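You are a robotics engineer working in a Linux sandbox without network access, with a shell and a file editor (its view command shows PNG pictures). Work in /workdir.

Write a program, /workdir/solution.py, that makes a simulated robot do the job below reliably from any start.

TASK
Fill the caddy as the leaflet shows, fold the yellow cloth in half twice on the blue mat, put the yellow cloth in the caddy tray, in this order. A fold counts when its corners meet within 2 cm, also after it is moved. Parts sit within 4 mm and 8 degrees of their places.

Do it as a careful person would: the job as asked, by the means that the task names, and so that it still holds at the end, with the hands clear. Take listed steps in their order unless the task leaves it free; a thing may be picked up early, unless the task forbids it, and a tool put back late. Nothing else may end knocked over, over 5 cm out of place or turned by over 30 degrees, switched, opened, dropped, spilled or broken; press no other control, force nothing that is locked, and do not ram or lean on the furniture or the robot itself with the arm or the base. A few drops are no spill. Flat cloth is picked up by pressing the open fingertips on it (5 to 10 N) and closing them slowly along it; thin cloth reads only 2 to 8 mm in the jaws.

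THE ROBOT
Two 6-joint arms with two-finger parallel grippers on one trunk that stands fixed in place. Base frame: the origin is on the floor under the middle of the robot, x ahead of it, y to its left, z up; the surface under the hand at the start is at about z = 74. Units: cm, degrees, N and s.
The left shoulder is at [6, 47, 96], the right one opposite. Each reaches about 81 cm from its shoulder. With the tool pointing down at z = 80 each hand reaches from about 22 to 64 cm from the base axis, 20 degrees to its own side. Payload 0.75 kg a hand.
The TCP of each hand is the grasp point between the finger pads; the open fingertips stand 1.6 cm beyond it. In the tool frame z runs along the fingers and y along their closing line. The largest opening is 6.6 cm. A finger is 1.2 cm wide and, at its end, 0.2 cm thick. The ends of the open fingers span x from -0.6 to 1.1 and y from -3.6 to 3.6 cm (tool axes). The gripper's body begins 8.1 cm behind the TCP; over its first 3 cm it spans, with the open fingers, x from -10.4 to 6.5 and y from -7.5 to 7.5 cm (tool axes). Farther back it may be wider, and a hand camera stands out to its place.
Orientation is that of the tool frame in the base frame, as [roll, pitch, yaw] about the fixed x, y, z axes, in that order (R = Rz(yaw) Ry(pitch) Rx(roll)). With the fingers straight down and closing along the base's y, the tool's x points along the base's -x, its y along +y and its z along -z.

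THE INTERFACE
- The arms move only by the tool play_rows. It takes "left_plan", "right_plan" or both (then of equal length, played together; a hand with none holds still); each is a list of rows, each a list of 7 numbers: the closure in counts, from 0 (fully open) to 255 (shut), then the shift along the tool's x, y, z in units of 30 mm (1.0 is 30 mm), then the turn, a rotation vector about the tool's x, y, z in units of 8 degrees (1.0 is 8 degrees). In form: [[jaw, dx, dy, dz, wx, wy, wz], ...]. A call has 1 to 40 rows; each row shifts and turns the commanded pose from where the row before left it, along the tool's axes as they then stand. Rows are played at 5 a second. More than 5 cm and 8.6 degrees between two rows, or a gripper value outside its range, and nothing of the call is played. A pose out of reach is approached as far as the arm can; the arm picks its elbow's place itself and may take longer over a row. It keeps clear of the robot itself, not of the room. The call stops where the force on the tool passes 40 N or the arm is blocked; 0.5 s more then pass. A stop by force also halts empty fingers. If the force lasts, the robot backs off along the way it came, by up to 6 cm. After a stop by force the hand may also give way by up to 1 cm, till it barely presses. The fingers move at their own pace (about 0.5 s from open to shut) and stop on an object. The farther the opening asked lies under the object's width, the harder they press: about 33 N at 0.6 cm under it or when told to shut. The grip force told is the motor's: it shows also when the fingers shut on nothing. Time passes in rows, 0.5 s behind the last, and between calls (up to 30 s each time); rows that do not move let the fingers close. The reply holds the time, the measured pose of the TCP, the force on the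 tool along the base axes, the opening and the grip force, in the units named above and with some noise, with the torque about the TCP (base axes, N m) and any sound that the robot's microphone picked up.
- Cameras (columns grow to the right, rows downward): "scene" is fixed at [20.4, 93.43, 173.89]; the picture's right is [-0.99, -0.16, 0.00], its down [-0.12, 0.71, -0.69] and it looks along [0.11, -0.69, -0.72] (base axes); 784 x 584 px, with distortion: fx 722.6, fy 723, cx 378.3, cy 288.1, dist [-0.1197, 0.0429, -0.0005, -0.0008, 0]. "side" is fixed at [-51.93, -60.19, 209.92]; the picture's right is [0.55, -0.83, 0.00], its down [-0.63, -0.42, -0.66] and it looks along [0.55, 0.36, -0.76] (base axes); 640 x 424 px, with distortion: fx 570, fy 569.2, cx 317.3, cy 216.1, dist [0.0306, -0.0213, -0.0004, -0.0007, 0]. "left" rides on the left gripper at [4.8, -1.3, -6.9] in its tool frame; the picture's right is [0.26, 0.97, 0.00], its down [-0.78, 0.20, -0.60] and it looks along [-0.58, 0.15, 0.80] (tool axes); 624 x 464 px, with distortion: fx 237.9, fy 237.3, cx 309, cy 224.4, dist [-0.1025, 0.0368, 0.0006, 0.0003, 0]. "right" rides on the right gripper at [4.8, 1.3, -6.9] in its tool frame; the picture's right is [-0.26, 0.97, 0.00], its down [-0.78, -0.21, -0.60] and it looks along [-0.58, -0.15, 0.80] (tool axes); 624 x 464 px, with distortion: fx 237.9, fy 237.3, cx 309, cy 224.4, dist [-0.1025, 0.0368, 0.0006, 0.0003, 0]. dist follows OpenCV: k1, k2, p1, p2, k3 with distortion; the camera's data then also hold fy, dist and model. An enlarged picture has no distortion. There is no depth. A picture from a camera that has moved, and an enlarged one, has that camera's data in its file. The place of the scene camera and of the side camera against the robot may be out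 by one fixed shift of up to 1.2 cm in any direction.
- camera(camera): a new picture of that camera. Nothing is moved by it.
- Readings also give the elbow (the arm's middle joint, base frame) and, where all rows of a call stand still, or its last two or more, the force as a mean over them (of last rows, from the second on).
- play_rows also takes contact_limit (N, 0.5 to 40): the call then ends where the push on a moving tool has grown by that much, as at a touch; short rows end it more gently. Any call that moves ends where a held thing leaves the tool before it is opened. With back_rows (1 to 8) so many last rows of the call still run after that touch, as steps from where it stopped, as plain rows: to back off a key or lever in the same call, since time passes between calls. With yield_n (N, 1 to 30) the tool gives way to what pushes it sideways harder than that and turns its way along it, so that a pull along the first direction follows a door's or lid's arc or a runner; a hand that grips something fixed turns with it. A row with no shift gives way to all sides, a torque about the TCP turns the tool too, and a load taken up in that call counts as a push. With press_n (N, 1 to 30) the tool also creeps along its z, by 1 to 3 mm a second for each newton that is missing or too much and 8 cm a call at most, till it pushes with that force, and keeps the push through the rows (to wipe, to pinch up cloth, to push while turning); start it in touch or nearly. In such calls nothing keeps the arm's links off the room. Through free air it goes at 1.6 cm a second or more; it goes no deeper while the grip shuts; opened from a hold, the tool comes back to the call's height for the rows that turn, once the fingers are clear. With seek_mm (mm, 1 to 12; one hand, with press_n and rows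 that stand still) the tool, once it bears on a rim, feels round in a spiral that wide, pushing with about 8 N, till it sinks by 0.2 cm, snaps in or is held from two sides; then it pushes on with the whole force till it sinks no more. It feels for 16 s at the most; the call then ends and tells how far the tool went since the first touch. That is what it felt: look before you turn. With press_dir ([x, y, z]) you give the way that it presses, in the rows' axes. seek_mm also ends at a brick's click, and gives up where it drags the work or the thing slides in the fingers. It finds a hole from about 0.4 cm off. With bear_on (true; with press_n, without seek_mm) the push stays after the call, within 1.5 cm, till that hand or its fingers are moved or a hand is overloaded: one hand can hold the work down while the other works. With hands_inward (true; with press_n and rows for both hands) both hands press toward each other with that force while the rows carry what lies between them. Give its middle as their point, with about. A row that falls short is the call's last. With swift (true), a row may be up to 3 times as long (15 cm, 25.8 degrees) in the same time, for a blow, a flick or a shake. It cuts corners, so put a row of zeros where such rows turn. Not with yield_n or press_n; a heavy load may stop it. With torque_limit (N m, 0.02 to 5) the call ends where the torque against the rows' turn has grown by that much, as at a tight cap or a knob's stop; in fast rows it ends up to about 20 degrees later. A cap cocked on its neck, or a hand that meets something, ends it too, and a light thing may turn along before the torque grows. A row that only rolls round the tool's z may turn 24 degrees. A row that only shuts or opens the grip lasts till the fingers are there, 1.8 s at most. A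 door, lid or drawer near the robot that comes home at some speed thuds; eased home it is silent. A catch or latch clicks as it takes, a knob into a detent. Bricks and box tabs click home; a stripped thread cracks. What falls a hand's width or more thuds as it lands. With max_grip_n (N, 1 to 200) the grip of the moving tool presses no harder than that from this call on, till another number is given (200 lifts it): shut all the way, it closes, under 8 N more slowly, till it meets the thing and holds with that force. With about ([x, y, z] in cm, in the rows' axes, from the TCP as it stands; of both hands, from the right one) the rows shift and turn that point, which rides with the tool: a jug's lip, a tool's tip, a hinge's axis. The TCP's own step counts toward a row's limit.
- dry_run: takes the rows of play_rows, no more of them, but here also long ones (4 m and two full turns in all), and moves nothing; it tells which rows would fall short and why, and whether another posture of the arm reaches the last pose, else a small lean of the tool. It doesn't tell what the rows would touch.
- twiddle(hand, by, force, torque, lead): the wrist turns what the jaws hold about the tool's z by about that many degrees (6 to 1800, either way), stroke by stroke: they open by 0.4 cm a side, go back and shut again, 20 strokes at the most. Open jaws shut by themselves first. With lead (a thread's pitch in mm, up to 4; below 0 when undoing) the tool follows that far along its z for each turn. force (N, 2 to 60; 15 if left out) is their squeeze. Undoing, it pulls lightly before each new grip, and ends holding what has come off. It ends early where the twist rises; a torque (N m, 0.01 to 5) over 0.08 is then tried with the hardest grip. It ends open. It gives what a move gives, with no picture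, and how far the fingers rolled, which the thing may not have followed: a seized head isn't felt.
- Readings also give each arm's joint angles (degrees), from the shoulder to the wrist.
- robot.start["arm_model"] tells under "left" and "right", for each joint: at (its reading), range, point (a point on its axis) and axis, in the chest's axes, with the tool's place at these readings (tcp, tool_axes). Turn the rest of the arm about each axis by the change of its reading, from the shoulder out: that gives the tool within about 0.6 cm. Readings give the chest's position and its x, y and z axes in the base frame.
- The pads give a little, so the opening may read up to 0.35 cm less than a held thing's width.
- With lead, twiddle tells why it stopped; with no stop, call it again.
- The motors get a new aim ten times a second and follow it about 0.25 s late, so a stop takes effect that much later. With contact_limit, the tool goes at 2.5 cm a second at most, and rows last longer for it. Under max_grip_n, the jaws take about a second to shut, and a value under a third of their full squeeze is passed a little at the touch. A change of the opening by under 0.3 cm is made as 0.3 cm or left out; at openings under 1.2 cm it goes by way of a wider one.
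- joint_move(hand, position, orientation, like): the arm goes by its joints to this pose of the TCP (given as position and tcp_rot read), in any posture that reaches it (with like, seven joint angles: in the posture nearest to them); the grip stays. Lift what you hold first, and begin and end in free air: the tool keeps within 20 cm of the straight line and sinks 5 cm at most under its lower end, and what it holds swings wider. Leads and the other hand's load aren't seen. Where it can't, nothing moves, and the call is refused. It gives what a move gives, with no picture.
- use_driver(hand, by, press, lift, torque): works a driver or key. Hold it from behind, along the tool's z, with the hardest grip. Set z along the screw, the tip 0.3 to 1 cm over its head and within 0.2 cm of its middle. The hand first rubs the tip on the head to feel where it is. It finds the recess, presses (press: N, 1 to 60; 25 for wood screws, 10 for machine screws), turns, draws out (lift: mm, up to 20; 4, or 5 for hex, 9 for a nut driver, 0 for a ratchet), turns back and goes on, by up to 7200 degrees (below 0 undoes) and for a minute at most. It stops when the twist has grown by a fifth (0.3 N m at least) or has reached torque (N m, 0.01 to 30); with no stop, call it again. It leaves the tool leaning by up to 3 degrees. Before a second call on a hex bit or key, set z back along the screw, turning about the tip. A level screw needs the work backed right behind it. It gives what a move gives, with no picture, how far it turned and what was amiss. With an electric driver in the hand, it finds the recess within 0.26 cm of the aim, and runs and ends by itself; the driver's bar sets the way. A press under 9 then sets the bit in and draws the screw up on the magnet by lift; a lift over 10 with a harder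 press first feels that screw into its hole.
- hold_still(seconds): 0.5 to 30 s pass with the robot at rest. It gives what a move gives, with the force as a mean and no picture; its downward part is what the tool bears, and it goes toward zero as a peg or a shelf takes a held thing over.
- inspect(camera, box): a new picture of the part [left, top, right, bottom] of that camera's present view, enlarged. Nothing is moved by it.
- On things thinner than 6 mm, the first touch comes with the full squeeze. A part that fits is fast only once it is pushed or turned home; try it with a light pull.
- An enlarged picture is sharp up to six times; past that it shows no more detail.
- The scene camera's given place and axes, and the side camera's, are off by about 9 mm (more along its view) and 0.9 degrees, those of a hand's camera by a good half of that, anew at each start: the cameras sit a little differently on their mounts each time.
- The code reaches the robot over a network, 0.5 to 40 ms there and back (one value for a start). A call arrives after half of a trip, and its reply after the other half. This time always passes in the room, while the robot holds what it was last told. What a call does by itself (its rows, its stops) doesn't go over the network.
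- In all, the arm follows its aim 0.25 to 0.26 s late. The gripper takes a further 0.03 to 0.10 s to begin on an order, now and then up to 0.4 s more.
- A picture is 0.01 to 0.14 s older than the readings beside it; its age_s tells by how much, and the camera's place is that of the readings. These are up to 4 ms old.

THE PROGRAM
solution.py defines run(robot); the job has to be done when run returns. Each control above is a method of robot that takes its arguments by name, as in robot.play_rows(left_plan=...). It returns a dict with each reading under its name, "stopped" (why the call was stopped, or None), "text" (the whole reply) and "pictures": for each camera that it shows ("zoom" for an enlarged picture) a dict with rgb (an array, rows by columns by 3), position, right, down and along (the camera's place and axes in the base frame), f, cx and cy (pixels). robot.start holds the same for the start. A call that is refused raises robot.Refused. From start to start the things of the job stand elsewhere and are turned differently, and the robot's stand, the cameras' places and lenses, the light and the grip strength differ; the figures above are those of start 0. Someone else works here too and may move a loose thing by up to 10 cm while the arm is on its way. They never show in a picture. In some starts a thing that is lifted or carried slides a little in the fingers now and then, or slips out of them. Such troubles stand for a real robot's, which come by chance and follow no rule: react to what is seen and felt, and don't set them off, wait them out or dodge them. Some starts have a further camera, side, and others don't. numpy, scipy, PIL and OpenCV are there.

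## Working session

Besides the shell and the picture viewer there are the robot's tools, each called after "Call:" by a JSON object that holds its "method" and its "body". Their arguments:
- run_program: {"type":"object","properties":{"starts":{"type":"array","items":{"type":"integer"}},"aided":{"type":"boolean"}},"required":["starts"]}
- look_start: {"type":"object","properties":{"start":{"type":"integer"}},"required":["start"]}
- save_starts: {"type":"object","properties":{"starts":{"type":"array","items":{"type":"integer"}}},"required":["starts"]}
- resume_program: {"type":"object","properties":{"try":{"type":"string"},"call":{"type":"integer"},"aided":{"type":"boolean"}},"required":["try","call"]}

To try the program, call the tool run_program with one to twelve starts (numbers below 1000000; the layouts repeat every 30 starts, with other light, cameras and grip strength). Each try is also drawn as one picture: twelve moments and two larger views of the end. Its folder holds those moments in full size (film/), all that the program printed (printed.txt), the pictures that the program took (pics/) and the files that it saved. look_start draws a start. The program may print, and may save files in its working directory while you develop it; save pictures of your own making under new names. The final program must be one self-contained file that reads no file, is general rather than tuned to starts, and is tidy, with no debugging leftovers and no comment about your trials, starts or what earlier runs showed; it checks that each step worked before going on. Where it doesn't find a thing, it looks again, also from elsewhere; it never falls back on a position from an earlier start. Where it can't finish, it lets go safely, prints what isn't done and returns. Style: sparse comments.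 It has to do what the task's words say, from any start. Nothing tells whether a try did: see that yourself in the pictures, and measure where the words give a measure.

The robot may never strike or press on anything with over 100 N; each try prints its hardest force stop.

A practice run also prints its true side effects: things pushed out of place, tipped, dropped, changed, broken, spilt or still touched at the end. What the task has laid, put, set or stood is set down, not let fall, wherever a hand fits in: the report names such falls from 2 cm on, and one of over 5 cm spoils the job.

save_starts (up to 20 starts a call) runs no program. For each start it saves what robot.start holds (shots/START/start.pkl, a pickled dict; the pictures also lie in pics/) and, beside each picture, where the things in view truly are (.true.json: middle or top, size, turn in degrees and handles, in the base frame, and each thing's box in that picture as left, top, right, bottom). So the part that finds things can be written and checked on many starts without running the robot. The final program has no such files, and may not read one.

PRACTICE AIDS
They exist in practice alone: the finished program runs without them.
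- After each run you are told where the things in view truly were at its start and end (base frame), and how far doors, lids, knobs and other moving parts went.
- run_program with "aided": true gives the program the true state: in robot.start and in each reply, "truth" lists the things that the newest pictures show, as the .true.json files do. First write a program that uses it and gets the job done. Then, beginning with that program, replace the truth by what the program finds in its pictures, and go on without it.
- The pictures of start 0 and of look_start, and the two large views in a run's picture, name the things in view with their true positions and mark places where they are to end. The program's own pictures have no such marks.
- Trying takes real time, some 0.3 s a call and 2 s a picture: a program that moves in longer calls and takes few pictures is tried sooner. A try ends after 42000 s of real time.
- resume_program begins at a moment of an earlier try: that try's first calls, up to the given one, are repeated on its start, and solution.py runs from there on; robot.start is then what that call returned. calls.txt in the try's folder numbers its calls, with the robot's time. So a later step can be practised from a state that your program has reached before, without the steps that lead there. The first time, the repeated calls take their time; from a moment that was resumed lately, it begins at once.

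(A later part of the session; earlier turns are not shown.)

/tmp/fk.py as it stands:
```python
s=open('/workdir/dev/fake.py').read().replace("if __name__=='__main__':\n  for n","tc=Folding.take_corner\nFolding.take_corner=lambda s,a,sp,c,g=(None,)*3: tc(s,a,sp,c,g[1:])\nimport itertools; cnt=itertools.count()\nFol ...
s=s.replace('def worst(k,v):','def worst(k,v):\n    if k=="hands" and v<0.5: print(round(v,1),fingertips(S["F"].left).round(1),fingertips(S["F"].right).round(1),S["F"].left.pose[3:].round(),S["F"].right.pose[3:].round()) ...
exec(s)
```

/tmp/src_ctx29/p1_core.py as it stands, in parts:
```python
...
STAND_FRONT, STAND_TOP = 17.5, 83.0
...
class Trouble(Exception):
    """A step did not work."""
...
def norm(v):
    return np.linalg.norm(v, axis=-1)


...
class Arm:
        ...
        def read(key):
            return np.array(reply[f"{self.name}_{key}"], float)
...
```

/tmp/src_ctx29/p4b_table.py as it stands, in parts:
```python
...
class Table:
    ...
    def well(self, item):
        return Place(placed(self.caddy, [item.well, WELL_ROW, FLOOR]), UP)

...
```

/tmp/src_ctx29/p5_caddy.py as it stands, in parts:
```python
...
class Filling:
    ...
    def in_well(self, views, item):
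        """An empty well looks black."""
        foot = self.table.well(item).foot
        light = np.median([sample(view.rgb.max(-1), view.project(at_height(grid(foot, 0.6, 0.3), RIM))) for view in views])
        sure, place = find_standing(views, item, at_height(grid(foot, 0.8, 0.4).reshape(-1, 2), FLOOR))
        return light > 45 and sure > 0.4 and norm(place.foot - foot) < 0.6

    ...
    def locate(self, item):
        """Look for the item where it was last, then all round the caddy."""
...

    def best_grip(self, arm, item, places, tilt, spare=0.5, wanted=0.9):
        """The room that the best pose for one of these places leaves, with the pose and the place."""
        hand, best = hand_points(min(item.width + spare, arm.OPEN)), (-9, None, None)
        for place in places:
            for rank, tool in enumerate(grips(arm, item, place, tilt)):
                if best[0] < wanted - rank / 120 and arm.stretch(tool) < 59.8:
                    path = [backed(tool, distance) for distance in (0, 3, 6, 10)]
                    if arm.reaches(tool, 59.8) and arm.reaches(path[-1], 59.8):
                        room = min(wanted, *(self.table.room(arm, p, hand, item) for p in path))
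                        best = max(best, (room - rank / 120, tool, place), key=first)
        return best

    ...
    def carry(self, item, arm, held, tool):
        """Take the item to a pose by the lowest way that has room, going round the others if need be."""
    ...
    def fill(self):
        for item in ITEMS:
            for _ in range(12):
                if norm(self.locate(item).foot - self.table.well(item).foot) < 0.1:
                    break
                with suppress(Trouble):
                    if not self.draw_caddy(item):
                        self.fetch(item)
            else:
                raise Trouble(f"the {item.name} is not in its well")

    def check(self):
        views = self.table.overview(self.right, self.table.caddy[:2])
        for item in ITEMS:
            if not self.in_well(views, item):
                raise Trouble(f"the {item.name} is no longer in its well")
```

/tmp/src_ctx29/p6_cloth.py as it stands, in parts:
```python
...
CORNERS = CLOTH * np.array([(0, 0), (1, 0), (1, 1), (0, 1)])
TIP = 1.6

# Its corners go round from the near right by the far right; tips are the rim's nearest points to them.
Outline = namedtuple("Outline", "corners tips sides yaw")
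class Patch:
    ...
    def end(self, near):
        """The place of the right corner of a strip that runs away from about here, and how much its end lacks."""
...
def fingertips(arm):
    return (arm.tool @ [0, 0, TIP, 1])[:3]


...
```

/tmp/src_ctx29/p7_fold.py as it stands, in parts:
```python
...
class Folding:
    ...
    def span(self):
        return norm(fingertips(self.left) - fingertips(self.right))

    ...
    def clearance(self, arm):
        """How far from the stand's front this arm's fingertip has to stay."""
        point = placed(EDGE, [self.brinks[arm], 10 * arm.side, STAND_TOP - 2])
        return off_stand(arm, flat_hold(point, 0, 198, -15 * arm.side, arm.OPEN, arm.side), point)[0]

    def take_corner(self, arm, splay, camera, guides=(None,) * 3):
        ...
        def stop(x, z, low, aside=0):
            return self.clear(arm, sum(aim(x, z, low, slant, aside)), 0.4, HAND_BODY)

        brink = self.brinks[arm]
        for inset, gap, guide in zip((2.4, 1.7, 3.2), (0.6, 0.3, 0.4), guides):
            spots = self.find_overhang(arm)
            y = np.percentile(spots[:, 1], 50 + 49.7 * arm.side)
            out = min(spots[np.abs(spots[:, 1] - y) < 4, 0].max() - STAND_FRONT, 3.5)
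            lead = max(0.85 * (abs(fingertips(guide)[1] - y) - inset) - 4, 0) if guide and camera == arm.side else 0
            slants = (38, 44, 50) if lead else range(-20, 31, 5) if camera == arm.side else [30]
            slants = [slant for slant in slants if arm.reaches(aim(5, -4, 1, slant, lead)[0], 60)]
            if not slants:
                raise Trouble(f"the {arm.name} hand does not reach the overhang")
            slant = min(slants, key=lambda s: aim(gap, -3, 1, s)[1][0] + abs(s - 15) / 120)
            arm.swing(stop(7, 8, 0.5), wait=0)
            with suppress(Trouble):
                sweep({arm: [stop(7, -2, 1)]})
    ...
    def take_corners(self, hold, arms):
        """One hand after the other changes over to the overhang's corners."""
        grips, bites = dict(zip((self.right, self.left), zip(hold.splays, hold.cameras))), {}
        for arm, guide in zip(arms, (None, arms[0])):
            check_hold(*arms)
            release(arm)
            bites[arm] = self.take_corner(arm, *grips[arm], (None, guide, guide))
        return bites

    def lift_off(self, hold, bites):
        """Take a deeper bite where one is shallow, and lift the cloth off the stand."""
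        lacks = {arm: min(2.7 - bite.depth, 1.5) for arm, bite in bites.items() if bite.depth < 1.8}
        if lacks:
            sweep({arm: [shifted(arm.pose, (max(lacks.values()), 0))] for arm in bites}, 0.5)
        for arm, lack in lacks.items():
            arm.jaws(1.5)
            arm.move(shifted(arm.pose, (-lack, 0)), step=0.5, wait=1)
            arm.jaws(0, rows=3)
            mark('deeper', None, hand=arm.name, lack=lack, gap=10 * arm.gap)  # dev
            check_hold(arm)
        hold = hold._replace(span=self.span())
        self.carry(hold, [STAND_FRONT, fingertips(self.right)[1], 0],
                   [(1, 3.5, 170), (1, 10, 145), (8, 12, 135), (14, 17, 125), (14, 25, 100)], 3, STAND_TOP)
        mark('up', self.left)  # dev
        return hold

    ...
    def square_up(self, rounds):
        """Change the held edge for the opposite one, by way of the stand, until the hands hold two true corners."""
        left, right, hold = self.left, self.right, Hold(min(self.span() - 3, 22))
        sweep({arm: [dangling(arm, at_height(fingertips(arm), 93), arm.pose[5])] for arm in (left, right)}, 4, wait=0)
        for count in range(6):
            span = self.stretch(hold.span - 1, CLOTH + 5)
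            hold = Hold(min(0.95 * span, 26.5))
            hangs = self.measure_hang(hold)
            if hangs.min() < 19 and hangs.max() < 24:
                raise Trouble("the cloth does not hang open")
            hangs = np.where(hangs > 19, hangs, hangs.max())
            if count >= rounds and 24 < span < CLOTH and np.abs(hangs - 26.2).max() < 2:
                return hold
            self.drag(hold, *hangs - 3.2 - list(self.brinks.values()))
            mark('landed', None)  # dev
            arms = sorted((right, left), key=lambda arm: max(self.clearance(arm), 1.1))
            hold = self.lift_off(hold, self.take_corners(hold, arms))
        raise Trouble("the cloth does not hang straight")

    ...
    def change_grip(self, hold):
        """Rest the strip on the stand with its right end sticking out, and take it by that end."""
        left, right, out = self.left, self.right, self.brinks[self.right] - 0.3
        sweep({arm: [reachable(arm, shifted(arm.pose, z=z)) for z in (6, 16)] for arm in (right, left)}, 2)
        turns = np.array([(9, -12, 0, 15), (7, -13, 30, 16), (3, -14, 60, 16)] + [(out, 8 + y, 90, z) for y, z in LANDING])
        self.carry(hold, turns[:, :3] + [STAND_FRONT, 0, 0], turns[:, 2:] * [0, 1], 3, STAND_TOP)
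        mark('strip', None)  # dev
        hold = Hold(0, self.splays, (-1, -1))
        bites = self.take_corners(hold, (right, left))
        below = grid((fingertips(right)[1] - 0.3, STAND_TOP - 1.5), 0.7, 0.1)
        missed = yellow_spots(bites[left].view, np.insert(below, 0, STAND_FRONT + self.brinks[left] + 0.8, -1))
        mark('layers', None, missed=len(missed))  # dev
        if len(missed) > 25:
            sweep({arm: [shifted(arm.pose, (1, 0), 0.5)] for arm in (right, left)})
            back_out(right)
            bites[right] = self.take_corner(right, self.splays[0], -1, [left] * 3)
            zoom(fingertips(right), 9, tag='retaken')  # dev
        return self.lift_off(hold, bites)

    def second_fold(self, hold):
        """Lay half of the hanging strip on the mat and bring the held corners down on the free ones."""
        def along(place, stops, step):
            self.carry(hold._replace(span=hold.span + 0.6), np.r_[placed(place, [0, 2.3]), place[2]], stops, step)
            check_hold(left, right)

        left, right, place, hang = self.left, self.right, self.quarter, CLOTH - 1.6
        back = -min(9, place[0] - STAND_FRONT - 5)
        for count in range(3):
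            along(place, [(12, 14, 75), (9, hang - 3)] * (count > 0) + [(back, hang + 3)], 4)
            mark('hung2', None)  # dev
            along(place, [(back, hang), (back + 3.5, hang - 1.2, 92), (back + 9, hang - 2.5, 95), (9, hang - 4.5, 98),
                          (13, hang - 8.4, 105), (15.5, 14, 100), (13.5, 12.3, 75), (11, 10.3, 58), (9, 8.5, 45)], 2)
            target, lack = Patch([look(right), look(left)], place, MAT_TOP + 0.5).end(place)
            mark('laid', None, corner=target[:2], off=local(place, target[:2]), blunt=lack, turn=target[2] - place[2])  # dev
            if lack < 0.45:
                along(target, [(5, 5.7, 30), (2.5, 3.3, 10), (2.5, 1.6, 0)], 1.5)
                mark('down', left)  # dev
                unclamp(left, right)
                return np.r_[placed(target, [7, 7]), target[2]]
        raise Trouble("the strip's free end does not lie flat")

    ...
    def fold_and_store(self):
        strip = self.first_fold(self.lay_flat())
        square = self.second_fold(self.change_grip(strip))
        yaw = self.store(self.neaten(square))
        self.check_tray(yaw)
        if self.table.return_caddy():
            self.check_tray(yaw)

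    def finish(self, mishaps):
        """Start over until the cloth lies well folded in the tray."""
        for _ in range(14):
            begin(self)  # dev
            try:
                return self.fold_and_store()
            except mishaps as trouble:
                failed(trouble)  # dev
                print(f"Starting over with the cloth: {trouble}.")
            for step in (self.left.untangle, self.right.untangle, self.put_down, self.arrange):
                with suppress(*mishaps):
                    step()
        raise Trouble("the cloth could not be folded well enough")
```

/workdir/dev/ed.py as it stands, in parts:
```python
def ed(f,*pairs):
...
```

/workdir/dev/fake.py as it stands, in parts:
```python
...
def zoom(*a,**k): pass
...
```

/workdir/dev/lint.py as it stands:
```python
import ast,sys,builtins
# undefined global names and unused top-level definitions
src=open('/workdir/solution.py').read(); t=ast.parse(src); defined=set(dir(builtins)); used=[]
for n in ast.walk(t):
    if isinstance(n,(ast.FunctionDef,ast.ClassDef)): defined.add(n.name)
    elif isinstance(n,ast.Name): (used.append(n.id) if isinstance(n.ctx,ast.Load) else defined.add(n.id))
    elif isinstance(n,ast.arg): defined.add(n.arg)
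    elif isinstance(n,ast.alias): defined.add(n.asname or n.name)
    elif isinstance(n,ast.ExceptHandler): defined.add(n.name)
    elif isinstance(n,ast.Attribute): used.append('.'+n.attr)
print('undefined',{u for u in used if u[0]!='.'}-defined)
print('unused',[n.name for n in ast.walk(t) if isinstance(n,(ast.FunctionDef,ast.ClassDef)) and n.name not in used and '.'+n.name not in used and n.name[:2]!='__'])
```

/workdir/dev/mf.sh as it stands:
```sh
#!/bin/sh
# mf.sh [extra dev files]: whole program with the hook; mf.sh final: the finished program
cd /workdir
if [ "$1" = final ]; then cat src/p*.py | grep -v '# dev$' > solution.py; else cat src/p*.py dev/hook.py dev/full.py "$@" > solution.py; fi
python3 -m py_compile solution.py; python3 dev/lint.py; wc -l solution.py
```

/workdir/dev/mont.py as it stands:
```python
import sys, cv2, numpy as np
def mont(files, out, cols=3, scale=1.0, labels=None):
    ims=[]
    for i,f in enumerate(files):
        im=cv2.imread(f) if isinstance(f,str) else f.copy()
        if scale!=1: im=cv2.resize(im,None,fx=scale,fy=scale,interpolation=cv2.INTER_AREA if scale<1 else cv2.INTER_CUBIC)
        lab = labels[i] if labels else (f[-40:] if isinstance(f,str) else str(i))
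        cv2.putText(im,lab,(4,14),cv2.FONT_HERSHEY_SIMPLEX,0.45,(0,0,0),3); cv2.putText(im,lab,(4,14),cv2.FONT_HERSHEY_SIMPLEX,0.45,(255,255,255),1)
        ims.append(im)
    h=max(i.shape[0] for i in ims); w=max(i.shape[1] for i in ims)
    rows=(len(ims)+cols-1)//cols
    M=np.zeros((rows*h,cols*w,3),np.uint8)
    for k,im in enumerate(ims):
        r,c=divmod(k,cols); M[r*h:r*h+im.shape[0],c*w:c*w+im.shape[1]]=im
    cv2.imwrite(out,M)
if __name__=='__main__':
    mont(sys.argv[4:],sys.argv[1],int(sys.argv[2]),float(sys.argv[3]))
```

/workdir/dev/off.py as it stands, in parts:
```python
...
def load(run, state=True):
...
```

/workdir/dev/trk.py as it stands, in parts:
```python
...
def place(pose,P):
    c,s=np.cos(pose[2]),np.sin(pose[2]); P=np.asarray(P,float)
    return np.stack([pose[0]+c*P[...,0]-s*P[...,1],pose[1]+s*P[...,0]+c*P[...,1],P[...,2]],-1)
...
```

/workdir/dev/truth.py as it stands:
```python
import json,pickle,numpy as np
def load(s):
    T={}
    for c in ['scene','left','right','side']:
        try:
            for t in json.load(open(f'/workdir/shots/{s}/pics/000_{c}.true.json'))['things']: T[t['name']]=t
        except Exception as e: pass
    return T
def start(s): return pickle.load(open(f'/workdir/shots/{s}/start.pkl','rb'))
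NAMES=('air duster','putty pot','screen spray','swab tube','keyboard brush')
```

```bash
cd /workdir; cat > dev/g5.py <<'E'
exec(open('/workdir/dev/off.py').read())
np.set_printoptions(precision=1)
for f in sorted(sum([glob.glob(f'/workdir/runs/{r}_*/log.pkl') for r in sys.argv[1:]],[])):
    M=pickle.load(open(f,'rb'))['marks']; b=dict(zip(('right','left'),[m['x'] for m in M if m['tag']=='brink'] or [0,0])); on=False
    for k,m in enumerate(M):
        if m['tag']=='strip': on=True; print('\n'+f[14:17],f[23:26],end=' ')
        if not on: continue
        if m['tag']=='end': e=m
        if m['tag']=='shut':
            h=m['hand']; t=(m[h]['tool']@[0,0,TIP,1])[0]-STAND_FRONT-b[h]; print('%s d%.1f g%.1f'%(h[0],np.hypot(e['out']-b[h],e['droop'])-t,m['gap']),end=' ')
        if m['tag']=='deeper': print('+',end=' ')
        if m['tag']=='layers': print('m',m['missed'],end=' ')
        if m['tag']=='laid':
            o=np.argsort(m['c'][:,2]); t=(m['right']['tool']@[0,0,TIP,1])[:3]; print('dep',norm(m['c'][o[2:]]-t),'gap %.1f'%(10*m['right'].get('gap',0)),end=' ')
        if m['tag']=='square': print('SPREAD %.1f'%norm(m['c'][:,None]-m['c']).max(),end=''); on=False
        if m['tag']=='fail': print('!',str(m['why'])[-25:],end=''); on=False
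E
python3 dev/g5.py 138 139 140 141 142 143 144 145 147 148 149 2>&1 | cut -c1-170
```

```text
138 131 r d0.7 g2.5 l d2.6 g2.5 dep [3.9 2.9] gap 2.5 SPREAD 2.1
138 132 r d2.4 g2.5 l d1.8 g2.5 dep [3.5 3.5] gap 2.3 SPREAD 1.3
138 135 r d2.9 g2.5 l d2.2 g2.8 dep [1.2 1.3] gap 2.4 SPREAD 1.5
138 139 r d1.7 g9.9 l d1.8 g2.6 dep [2.  1.3] gap 3.4 SPREAD 1.9
138 140 r d2.4 g2.8 l d2.4 g2.2 dep [1.6 3.7] gap 2.5 ! ree end does not lie flat
138 141 r d2.2 g2.6 l d1.9 g2.6 dep [1.5 1.7] gap 2.6 SPREAD 2.9
138 148 r d2.8 g1.7 l d1.6 g2.1 dep [1.2 3.5] gap 1.5 ! ree end does not lie flat
138 149 r d3.0 g2.4 l d0.6 g1.7 dep [1.2 1.8] gap 2.4 SPREAD 4.8
138 150 r d3.3 g2.6 l d2.8 g2.6 dep [3.6 4.1] gap 2.6 SPREAD 2.0
138 150 r d3.4 g2.3 l d2.8 g2.3 dep [3.7 3.5] gap 2.3 SPREAD 1.2
138 158 r d3.4 g2.4 l d2.6 g2.3 dep [2.5 3.8] gap 2.3 SPREAD 2.2
138 173 r d2.9 g2.3 l d3.0 g2.4 dep [2.8 3.5] gap 2.3 SPREAD 0.9
138 173 r d2.8 g2.3 l d2.5 g2.6 dep [3.1 3. ] gap 2.3 ! a move was stopped
140 181 r d2.5 g2.6 l d2.4 g2.1 dep [3.4 4.1] gap 2.3 SPREAD 1.4
140 181 r d3.0 g3.1 l d2.8 g2.1 dep [1.  4.3] gap 2.6 SPREAD 4.5
140 182 r d2.5 g2.6 l d0.6 g2.6 dep [2.9 3.6] gap 2.4 SPREAD 1.6
140 182 r d3.3 g2.6 l d0.5 g2.6 dep [3.5 3.2] gap 2.4 SPREAD 1.9
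140 183 r d2.7 g2.3 l d2.7 g2.3 dep [3.1 3.2] gap 2.3 SPREAD 1.6
140 185 r d1.6 g2.6 l d1.3 g2.6 dep [2.9 2.6] gap 2.3 SPREAD 2.9
140 185 r d1.6 g2.6 l d1.0 g2.6 dep [2.4 2.3] gap 2.6 SPREAD 0.9
140 187 r d3.0 g2.4 l d2.3 g2.4 dep [4.  3.7] gap 2.4 SPREAD 2.0
140 189 r d0.4 g2.2 l d2.3 g2.5 dep [2.9 2.6] gap 1.9 SPREAD 2.0
140 189 r d0.1 g2.2 l d2.6 g2.5 dep [1.7 2.5] gap 1.9 SPREAD 3.8
140 190 r d3.0 g3.0 l d3.0 g2.8 dep [2.5 2.7] gap 3.0 SPREAD 2.3
140 192 r d2.9 g1.8 l d2.1 g2.4 dep [16.2  3.2] gap 1.8 SPREAD 19.0
140 192 r d2.9 g2.6 l d1.8 g2.4 dep [2.8 3.7] gap 2.6 SPREAD 2.8
140 193 r d2.0 g2.6 l d3.1 g2.2 dep [2.9 3.3] gap 2.6 SPREAD 1.6
140 194 r d2.0 g2.4 l d2.4 g2.7 dep [1.9 2.8] gap 2.4 SPREAD 2.7
140 199 r d3.1 g2.8 l d1.4 g2.3 dep [2.1 1.9] gap 2.5 SPREAD 0.9
142 194 
143 194 
144 194 
145 194 
148 200 r d2.1 g2.5 l d2.5 g2.2 m 0 dep [3. 3.] gap 2.5 SPREAD 1.5
148 203 r d2.5 g2.3 l d3.0 g2.3 m 0 dep [2.8 3.2] gap 2.3 SPREAD 1.6
148 205 r d3.4 g2.4 l d3.6 g2.4 m 0 dep [2.9 3.9] gap 2.4 dep [3.  3.9] gap 2.4 SPREAD 2.6
148 205 r d2.9 g2.6 l d3.5 g2.4 m 0 dep [3.5 3.7] gap 2.6 SPREAD 1.7
148 210 r d2.7 g2.4 l d2.8 g2.2 m 0 dep [3.2 3.9] gap 2.2 SPREAD 1.7
148 212 r d2.4 g2.6 l d3.5 g2.6 m 0 dep [3.6 4.4] gap 2.6 SPREAD 2.1
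148 217 r d3.3 g2.4 l d3.5 g2.3 m 0 dep [3.9 4.2] gap 2.4 SPREAD 1.9
148 222 r d3.7 g2.4 l d3.8 g2.1 m 0 dep [1.4 3.2] gap 2.4 SPREAD 2.1
148 222 r d2.1 g2.4 l d3.1 g3.0 m 0 dep [2.2 3.2] gap 2.4 SPREAD 2.1
149 135 r d3.3 g2.5 l d2.2 g3.0 m 0 dep [2.1 2.5] gap 2.5 SPREAD 1.6
149 185 r d1.8 g1.0 l d0.8 g2.6 m 0 + + ! d does not hold the cloth
149 208 r d3.2 g2.3 l d1.4 g2.3 m 0 + dep [2.  3.6] gap 2.3 dep [2.  3.5] gap 2.3 dep [2.  3.5] gap 2.3 ! ree end does not lie flat
149 219 r d0.5 g1.8 l d2.0 g2.6 m 0 + dep [12.2  1.2] gap 0.8 SPREAD 14.1
149 222 r d2.7 g10.2 l d2.1 g3.0 m 0 dep [2.6 3.7] gap 9.9 SPREAD 2.5
149 222 r d3.6 g2.7 l d2.2 g2.7 m 0 dep [2.7 3. ] gap 2.7 SPREAD 1.0
149 239 r d0.9 g1.9 l d1.1 g1.6 m 210 r d2.1 g1.9 + dep [9.6 3. ] gap 1.9 SPREAD 14.4
```

```bash
cd /workdir; cat > /tmp/e1.py <<'E'
exec(open('/workdir/dev/ed.py').read())
ed('src/p7_fold.py',
('    def lift_off(self, hold, bites):','        hold = hold._replace(span=self.span())\n        self.carry(hold, [STAND_FRONT, fingertips'),
'    def lift_off(self, hold):\n',
'''            arms = sorted((right, left), key=lambda arm: max(self.clearance(arm), 1.1))
            hold = self.lift_off(hold, self.take_corners(hold, arms))
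''','''            self.take_corners(hold, sorted((right, left), key=lambda arm: max(self.clearance(arm), 1.1)))
            hold = self.lift_off(hold)
''',
'''            zoom(fingertips(right), 9, tag='retaken')  # dev
        return self.lift_off(hold, bites)
''','''            zoom(fingertips(right), 9, tag='retaken')  # dev
        thinnest, hold = min(right.gap, left.gap), self.lift_off(hold)
        if thinnest < TWO_LAYERS:
            raise Trouble("a hand holds only one layer of the strip")
        return hold, bites[right].depth
''',
'if len(missed) > 25:','if left.gap > TWO_LAYERS and (len(missed) > 25 or right.gap < TWO_LAYERS):',
'''with its right end sticking out, and take it by that end."""''','''with its right end sticking out, and take it by that end.

        Gives the new hold and the depth of the right hand's bite.
        """''',
'def second_fold(self, hold):','def second_fold(self, hold, bite):',
'''        back = -min(9, place[0] - STAND_FRONT - 5)
''','''        back, short = -min(9, place[0] - STAND_FRONT - 5), np.interp(bite, (0.6, 2.6), (1.2, 2.5))
''',
'[(5, 5.7, 30), (2.5, 3.3, 10), (2.5, 1.6, 0)]','[(5, 5.7, 30), (short, 3.3, 10), (short, 1.6, 0)]',
'self.second_fold(self.change_grip(strip))','self.second_fold(*self.change_grip(strip))',
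'(None, guide, guide))','(None, None, guide))',
'lead = max(0.85 * (abs(fingertips(guide)[1] - y) - inset) - 4, 0)','lead = max(0.74 * (abs(fingertips(guide)[1] - y) - inset) - 2.9, 0)',
)
ed('src/p6_cloth.py','TIP = 1.6\n','TIP = 1.6\nTWO_LAYERS = 0.195\n')
ed('src/p5_caddy.py','''            if not self.in_well(views, item):
''','''            if not self.in_well(views, item) and not self.is_seated(item):
''',
'''                if norm(self.locate(item).foot - self.table.well(item).foot) < 0.1:
''','''                if self.is_seated(item):
''',
'''    def best_grip(self, arm''','''    def is_seated(self, item):
        return norm(self.locate(item).foot - self.table.well(item).foot) < 0.1

    def best_grip(self, arm''')
E
python3 /tmp/e1.py; dev/mf.sh; cat dev/fake.py | head -60; cat src/p4b_table.py
```

```text
undefined set()
unused ['run', 'shot']
2376 solution.py
# kinematic dry run of the folding on all layouts
exec(open('/workdir/dev/rc.py').read().split("if __name__")[0])
TRUTH={}
V=len(sys.argv)==2
S=dict(poly=None,tag='',log={},F=None,place=[])
def put(a,t): a.joints=a.joints_for(t); a.reading=a.chain(a.joints)
def worst(k,v):
    d=S['log'].setdefault(S['tag'],{}); d[k]=min(d.get(k,99),v)
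def follow(paths,wait=0,**o):
    F=S['F']; ends=[norm(np.subtract(*[backed(paths[a][-1] if k and a in paths else a.pose,-TIP)[:3] for a in (F.left,F.right)])) for k in (0,1)]
    for i in range(len(next(iter(paths.values())))):
        for a,p in paths.items():
            t=p[i]; j=a.joints_for(t); n=a.name[0].upper()
            worst(n+'far',60.7-a.stretch(t)); worst(n+'near',a.stretch(t)-20); worst(n+'lim',min(173-abs(j[3]),173-abs(j[5]),124-j[4])); worst(n+'up',69-j[1]); V and j[1]>70 and print(S['tag'],n,t.round(),j[1].round()); worst(n+'jump',60-np.abs(j-a.joints).max())
            worst(n+'room',F.table.room(a,t,hand_points(a.opening))+1.05); put(a,t)
        if F.left.opening==0==F.right.opening: worst('span',max(ends)+.5-norm(fingertips(F.left)-fingertips(F.right)))
        if norm(F.left.pose[:3]-F.right.pose[:3])<35 and (i%2==0): worst('hands',KDTree(hand_cloud(F.left,F.left.pose)).query(hand_cloud(F.right,F.right.pose)[120:])[0].min()-1)
def play(a,rows,**o): a.gap=.25 if a.opening==0 else a.opening; return {'stopped':None}
Arm.play=play
def press(plans,force):
    for a in plans: play(a,[])
class FV:
    def project(s,p): return (p[...,:2]+[0,60])*5
    def mask(s,n):
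        m=cv2.fillPoly(np.zeros((700,500),np.uint8),[np.int32(s.project(S['poly']))],1)>0
        return m if n=='yellow' else ~m
def look(a): return FV()
def magnify(v,*a): return v
def corner_spread(*a): return 1
def ridged_share(*a): return 0
def zoom(*a,**k): pass
def mark(tag,arm=None,**k):
    if tag not in('pressed','pinched'): S['tag']=tag
    if tag=='hung2': rect(S['F'].quarter,14.75,14.75)
    if tag=='drawn': rect(np.r_[placed(S['F'].tray,[-7.3,-7.3]),S['F'].tray[2]],14.6,14.6)
    if tag=='lay1': S['ys']=-6,8.7
def rect(p,x,y): S['poly']=placed(p,[(0,0),(x,0),(x,y),(0,y)])
rb=reachable
def reachable(a,t):
    u=rb(a,t); worst(a.name[0].upper()+'dev',62-norm(u[3:5]-t[3:5])); worst(a.name[0].upper()+'short',.5-norm(backed(u,-TIP)[:2]-backed(t,-TIP)[:2])); return u
cl=Folding.clear
def clear(s,a,t,*k):
    u=cl(s,a,t,*k); worst(a.name[0].upper()+'high',2.1-u[2]+t[2]); return u
Folding.clear=clear
sl=Folding.slide
def slide(s,a,q,g):
    S['tag']='slide'; sl(s,a,q,g); rect(np.r_[placed(g,[-7.37,-7.37]),g[2]],14.75,14.75); S['place'].append('>%d,%d,%d(%d,%d)'%(*g,*local(s.table.caddy,g)))
Folding.slide=slide
def shift_caddy(s,w): s.move_caddy(s.caddy+[*w,0]); S['place'].append('shift%.1f'%norm(w))
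Table.shift_caddy=shift_caddy; Table.return_caddy=lambda s:0
def desc(F,p,s): return '%d,%d,%d/%.0f'%(*p,outside(F.table.mat,MAT_SIZE,placed(p,CORNERS*s/CLOTH)).max())
def yellow_spots(v,s): return at_height(np.array([(19.5,y) for y in np.linspace(*S['ys'],99)]),81)
def stretch(s,span,most): s.over_stand(Hold(span),[(9,31)]); return 26.7 if most<36 else 38
Folding.stretch=stretch
Folding.find_brink=lambda s,a:0
mh=Folding.measure_hang; Folding.measure_hang=lambda s,h: 0*mh(s,h)+26
exec([l for l in open('/workdir/dev/cy.py') if l.startswith('CHOICES')][0]); P.update({k:v[0] for k,v in CHOICES.items()}); import os; exec('P.update(%s)'%os.environ.get('PV','')); P.update(even=9,blunt=99,square=99)
if __name__=='__main__':
  for n in map(int,sys.argv[1:]) if len(sys.argv)>1 else range(30):
    S.update(log={},place=[],tag='flip',err=np.zeros(3)); F,L,R=layout(n); S['F']=F; why=''


# ---------------------------------------------------------------- room for the hands

def block(*spans):
    ticks = [np.linspace(low, high, int((high - low) / 1.7) + 2) for low, high in spans]
    return np.stack(np.meshgrid(*ticks), -1).reshape(-1, 3)


HAND_BODY = np.concatenate([block((-1.9, 2.4), (-7.5, 7.5), (-9.8, -7)), block((3, 6.7), (-2.4, 2.4), (-9.3, -7)),
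                            block((-3.6, 2.5), (-3, 3), (-22, -10)), block((-10.6, -4), (-2.4, 2.4), (-14, -9.7))])


def hand_points(opening):
    fingers = [(x * min(0.6 + 0.42 * d, 2.8), side * (opening / 2 + y * np.clip(0.55 * d - 0.2, 0.2, 2.5)), 1.6 - d)
               for d in np.arange(0, 8.5, 0.9) for x in (-1, 0, 1) for y in (0, 1) for side in (-1, 1)]
    return np.concatenate([fingers, HAND_BODY])


def backed(tool, distance):
    return np.r_[tool[:3] - distance * pose_frame(tool)[:3, 2], tool[3:]]


def rolled(point, yaw, tilt):
    """The pose with the fingertips on the point and the wrist tilted back."""
    return backed(frame_pose(frame(point, rot([0, 0, yaw]) @ rot([0, -tilt, 0]) @ np.diag([-1, 1, -1]))), TIP)


def local(place, points):
    return placed(np.array([0, 0, -place[2]]), np.asarray(points)[..., :2] - place[:2])


def outside(place, size, points):
    """How far the points lie outside a rectangle; negative inside it."""
    return (np.abs(local(place, points)) - size / 2).max(-1)


class Table:
    """Where things stand, and how much room they leave a hand."""

    def __init__(self, survey):
        self.left, self.right = survey.arms
        self.mat, self.caddy, self.caddy_home, self.places = survey.mat, survey.caddy, survey.caddy, {}
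        for item in ITEMS:
            spots = self.ground(self.caddy, 42)
            sure, place = find_standing(survey.views, item, spots[spots[:, 2] == TABLE])
            if sure > 0.35:
                self.places[item] = place

    def well(self, item):
        return Place(placed(self.caddy, [item.well, WELL_ROW, FLOOR]), UP)

    def move_caddy(self, caddy):
        seated = [item for item, place in self.places.items() if norm(place.foot - self.well(item).foot) < 0.1]
        self.caddy = caddy
        self.places.update({item: self.well(item) for item in seated})

    def overview(self, arm, point, distance=30):
        """Look at the point from three sides, and measure the caddy's place anew."""
        park(self.left if arm is self.right else self.right)
        arm.opening, ahead, views = arm.OPEN, arm.outward(point), []
        for side in (1, 0, -1):
            stances = [raised(facing(at_height(point, TABLE + 3), distance, bearing(ahead) + 35 * side,
                                     tilt * ahead - 8 * side * left_of(ahead)), CLEAR) for tilt in range(10, 51, 5)]
            travel(arm, next((s for s in stances if arm.reaches(s, 57)), within_reach(arm, stances[4])))
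            views.append(look(arm))
        old = self.caddy  # dev
        rough = seek_caddy(views, self.caddy)
        fits = [fit for view in views if (fit := track_caddy(view, rough)) is not None]
        if fits:
            self.move_caddy(np.median(fits, 0))
        mark('overview', None, fits=len(fits), moved=self.caddy - old)  # dev
        return views

    def shift_caddy(self, way, turn=0):
        """The right hand takes the caddy by a wall and slides it this way."""
        arm, caddy = self.right, self.caddy
        options = [rolled(placed(caddy, [u, v, TABLE + 0.9]), caddy[2] + yaw, tilt) for tilt in (0, 20, -20)
                   for u, v, yaw in ((8, -13.1, 180), (11.7, -9, 90), (5, -13.1, 180), (11.7, -5, 90), (2, -13.1, 180))]
        tool = max(options, key=lambda t: arm.reaches(t) * min(
            1, *(self.room(arm, shifted(t, share * way, 2 * share), hand_points(2.8)) for share in (0, 1))))
        park(self.left)
        arm.opening = 2.8
        travel(arm, shifted(tool, z=3))
        arm.settle(tool, 0.3, 3, height=0.25)
        arm.jaws(0, rows=3)
        mark('wall', arm, gap=arm.gap, way=way, tool=tool)  # dev
        axes, middle = rot([0, 0, turn]), at_height(caddy, 0)
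        arm.move(shifted(frame_pose(frame(middle - axes @ middle, axes) @ arm.tool), way), step=0.4, wait=1)
        arm.jaws(2.0)
        arm.move(shifted(arm.pose, z=6), step=2)
        self.overview(arm, caddy[:2] + way)

    def caddy_is_home(self):
        return norm(self.caddy_home[:2] - self.caddy[:2]) < 3.6 and abs(self.caddy_home[2] - self.caddy[2]) < 12

    def return_caddy(self):
        """Slide the caddy back to where it stood. Gives whether it had to be moved."""
        moves = 0
        while moves < 4 and not self.caddy_is_home():
            way, moves = self.caddy_home - self.caddy, moves + 1
            self.shift_caddy(way[:2] - 1.5 * unit(way[:2]), way[2])
        return moves > 0

    def ground(self, near, span):
        """Spots on the table, in the tray and on top of the wells."""
        spots = grid(np.maximum(near[:2], [STAND_FRONT, -np.inf]), span, 0.4).reshape(-1, 2)
        level = np.where(local(self.caddy, spots)[:, 1] < WELL_ROW - 3, FLOOR, RIM)
        return at_height(spots, np.where(outside(self.caddy, CADDY_SIZE, spots) < 0, level, TABLE))[spots[:, 0] > STAND_FRONT]

    def room(self, arm, tool, hand, item=None):
        """Least distance from these points of the hand, and from the forearm, to all but the item."""
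        matrix = pose_frame(tool)
        wrist = backed(tool, arm.HAND)[:3]
        forearm = wrist + np.outer(range(0, 25, 3), unit(arm.shoulder - wrist)) - [0, 0, 4]
        points = np.concatenate([hand @ matrix[:3, :3].T + matrix[:3, 3], forearm])
        xy, z = points[:, :2], points[:, 2]
        back, off = local(self.caddy, xy)[:, 1], outside(self.caddy, CADDY_SIZE, xy)
        top = np.where(norm(points - tool[:3]) > 6, z - TABLE, np.inf)
        stand = np.maximum(xy[:, 0] - STAND_FRONT - 1, z - STAND_TOP - 2)
        leaflet = np.maximum(19 + 0.5 * (z - TABLE) - back, z - 101)
        walls = np.maximum(np.abs(off + 0.25) - 0.25, z - WALL_TOP)
        wells = np.max([off, WELL_ROW - 3 - back, z - RIM], 0) + 0.7
        items = []
        for other, (foot, axis) in self.places.items():
            aside, along = norm(np.cross(points - foot, axis)), (points - foot) @ axis
            items += [np.max([aside - width / 2, along - height, -along], 0) for width, height
                      in ((other.width, other.shoulder), (other.cap_width, other.height)) if other is not item]
        return np.min([top, stand, leaflet, walls, wells, *items])
```

```bash
cd /workdir; sed -i 's/g\[1:\]/g[2:]/' /tmp/fk.py; sed -n 60,80p dev/fake.py; time python3 /tmp/fk.py 16 9 2>&1 | tail -30 | cut -c1-250
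```

```text
    S.update(log={},place=[],tag='flip',err=np.zeros(3)); F,L,R=layout(n); S['F']=F; why=''
    try:
        rect(F.bench,CLOTH,CLOTH); S['place']+=[desc(F,F.bench,CLOTH),desc(F,F.quarter,CREASE)]; S['ys']=-12.7,16.7
        p=F.find_cloth(F.at(11,14)[:2]); S['log']={}; F.take_hem(p.outline(F.yaw)); F.unfold=lambda *a:()
        F.fold_and_store()
    except Trouble as e: why='!%s %s'%(S['tag'],e)
    print(n,*S['place'],*['%s:%s%.1f'%(t,k,v) for t,d in S['log'].items() for k,v in d.items() if v<0],why,flush=True)
0.4 [18.3 -1.5 86.2] [16.5 -9.7 86.5] [-64. -43. -45.] [-58.  21.  70.]
0.4 [17.7 -0.7 86.6] [16.5 -9.7 86.5] [-64. -43. -45.] [-58.  21.  70.]
0.4 [16.5 13.7 86.5] [18.3  5.5 86.2] [-58. -21. -70.] [-64.  43.  45.]
0.4 [16.5 13.7 86.5] [17.7  4.7 86.6] [-58. -21. -70.] [-64.  43.  45.]
16 32,3,-9/-2 33,6,-21/-2 >40,10,242(-25,-14) 
0.4 [18.3 -1.5 86.2] [16.5 -9.7 86.5] [-64. -43. -45.] [-58.  21.  70.]
0.4 [17.7 -0.7 86.6] [16.5 -9.7 86.5] [-64. -43. -45.] [-58.  21.  70.]
0.4 [16.5 13.7 86.5] [18.3  5.5 86.2] [-58. -21. -70.] [-64.  43.  45.]
0.4 [16.5 13.7 86.5] [17.7  4.7 86.6] [-58. -21. -70.] [-64.  43.  45.]
9 28,8,-9/-2 28,8,-12/-2 >35,14,241(-25,-14) square:Rhigh-1.9 
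real	0m9.875s
user	0m10.012s
sys	0m0.083s
```

```bash
cd /workdir; sed -i 's/lead = max(0.74 \* (abs(fingertips(guide)\[1\] - y) - inset) - 2.9, 0)/lead = max(0.7 * (abs(fingertips(guide)[1] - y) - inset) - 2.5, 0)/' src/p7_fold.py; python3 /tmp/fk.py 16 | tail -5; for d in runs/146_*; do echo "== $d $(tail -1 $d/calls.txt | cut -c1-40)"; sed 's/Starting over with the cloth: //' $d/printed.txt | cut -c1-70 | tr '\n' '|'; echo; done; ls -d runs/148_* runs/149_* | tr '\n' ' '; cat dev/full.py
```

```text
16 32,3,-9/-2 33,6,-21/-2 >40,10,242(-25,-14) 
== runs/146_start200 2376 4525.8 s play_rows
the second fold is not even.|its corners do not meet.|the right hand does not hold the cloth.|the second fold is not even.|its corners do not meet.|Done: the caddy is filled and the folded cloth lies in its tray.|
== runs/146_start203 1118 2106.6 s play_rows
its corners do not meet.|the strip's free end does not lie flat.|Done: the caddy is filled and the folded cloth lies in its tray.|
== runs/146_start205 3635 7133.2 s play_rows
the second fold is not even.|the second fold is not even.|its corners do not meet.|the strip's free end does not lie flat.|the strip's free end does not lie flat.|its corners do not meet.|its corners do not meet.|the left hand does not get hold of a corner.|Done: the caddy is filled and the folded cloth lies in its tray.|
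== runs/146_start208 4470 8532.7 s play_rows
the right hand does not get hold of a corner.|its corners do not meet.|the second fold is not even.|its corners do not meet.|the cloth does not lie flat.|a hand does not get hold of the cloth.|the second fold is not even.|the left hand does not get hold of a corner.|the cloth does not hang open.|a hand does not get hold of the cloth.|a hand does not get hold of the cloth.|its corners do not meet.|the left hand does not get hold of a corner.|a hand does not get hold of the cloth.|Not done: folding the cloth and putting it in the tray (the cloth coul|
== runs/146_start210 1085 2013.9 s play_rows
its corners do not meet.|the left hand does not hold the cloth.|the second fold is not even.|Done: the caddy is filled and the folded cloth lies in its tray.|
== runs/146_start212 2990 5944.4 s play_rows
its corners do not meet.|the left hand does not hold the cloth.|the second fold is not even.|the right hand does not hold the cloth.|its corners do not meet.|its corners do not meet.|the strip's free end does not lie flat.|the strip's free end does not lie flat.|its corners do not meet.|the second fold is not even.|the second fold is not even.|its corners do not meet.|the right hand does not get hold of a corner.|its corners do not meet.|Not done: folding the cloth and putting it in the tray (the cloth coul|
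== runs/146_start215 808 1470.0 s play_rows
the second fold is not even.|Done: the caddy is filled and the folded cloth lies in its tray.|
== runs/146_start217 1773 3254.1 s play_rows
the left hand does not get hold of a corner.|its corners do not meet.|the cloth could not be picked up.|the second fold is not even.|the cloth does not hang open.|the cloth does not hang open.|Done: the caddy is filled and the folded cloth lies in its tray.|
== runs/146_start219 2312 4511.4 s play_rows
the right hand does not get hold of a corner.|a move was stopped.|its corners do not meet.|the right hand does not get hold of a corner.|the second fold is not even.|the second fold is not even.|the cloth does not hang open.|the second fold is not even.|the right hand does not get hold of a corner.|the right hand does not get hold of a corner.|Done: the caddy is filled and the folded cloth lies in its tray.|
== runs/146_start222 4939 9619.3 s play_rows
the second fold is not even.|the right hand does not get hold of a corner.|its corners do not meet.|the second fold is not even.|the cloth does not hang open.|the cloth does not lie flat.|a hand does not get hold of the cloth.|its corners do not meet.|the second fold is not even.|a hand does not get hold of the cloth.|the right hand does not get hold of a corner.|its corners do not meet.|Done: the caddy is filled and the folded cloth lies in its tray.|
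== runs/146_start226 3010 5794.4 s play_rows
the right hand does not get hold of a corner.|the right hand does not get hold of a corner.|the right hand does not get hold of a corner.|its corners do not meet.|the right hand does not get hold of a corner.|the right hand does not get hold of a corner.|the hands do not both hold the cloth.|the right hand does not get hold of a corner.|the right hand does not get hold of a corner.|its corners do not meet.|its corners do not meet.|the second fold is not even.|the right hand does not get hold of a corner.|the left hand does not hold the cloth.|Not done: folding the cloth and putting it in the tray (the cloth coul|
== runs/146_start239 3391 6461.7 s play_rows
the left hand does not get hold of a corner.|the right hand does not get hold of a corner.|the right hand does not get hold of a corner.|the right hand does not hold the cloth.|the right hand does not hold the cloth.|the second fold is not even.|the right hand does not reach the overhang.|the right hand does not get hold of a corner.|the second fold is not even.|its corners do not meet.|the right hand does not get hold of a corner.|the right hand does not get hold of a corner.|the right hand does not get hold of a corner.|the cloth does not lie flat.|Not done: folding the cloth and putting it in the tray (the cloth coul|
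runs/148_start200 runs/148_start203 runs/148_start205 runs/148_start208 runs/148_start210 runs/148_start212 runs/148_start215 runs/148_start217 runs/148_start219 runs/148_start222 runs/148_start226 runs/148_start239 runs/149_start135 runs/149_start141 runs/149_start149 runs/149_start185 runs/149_start189 runs/149_start192 runs/149_start208 runs/149_start215 runs/149_start219 runs/149_start222 runs/149_start226 runs/149_start239 import traceback
SHOTS = {'hung1', 'hung2', 'fail', 'short', 'lay1', 'landed', 'strip', 'tail', 'closed', 'ended'}
LIMIT = 2400
class Enough(Exception): pass
def surveyed(table):
    ROBOT.append(table); L, R = table.left, table.right; del ROBOT[3]; LOG['table'] = None; TABLE_[:] = [table]
    LOG['state'] = dict(L=L.error, R=R.error, mat=table.mat, caddy=table.caddy, bal=(L.balance, R.balance))
TABLE_ = []
def begin(F):
    LOG['state']['caddy_end'] = F.table.caddy; LOG['state']['bench'] = F.bench; dump()
    if time.time() - T0 > LIMIT: raise Trouble('time')
    CYCLE[0] += 1
def failed(e):
    mark('fail', None, why=str(e) if isinstance(e, Trouble) else traceback.format_exc()[-500:])
def ended():
    mark('ended', None); dump(); print('t', NOW[0], round(time.time() - T0))
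    raise Enough('development build')
```

```bash
cd /workdir; dev/mf.sh; python3 dev/fake.py 4 6 | cut -c1-200; df -h /workdir | tail -1
```

```text
undefined set()
unused ['run', 'shot']
2376 solution.py
4 shift9.0 27,12,-3/8 28,15,-5/4 >37,19,225(-26,-10) tail:Rdev-12.0 tail:Rshort-0.5 tail:Rhigh-0.9 square:Lhigh-1.9 
6 shift5.0 27,11,-3/4 27,13,-7/-2 >35,14,247(-26,-12) tail:Rhigh-0.9 down:Lnear-0.6 square:Lhigh-1.9 
/dev/vda        252G  2.4G   79G   3% /
```

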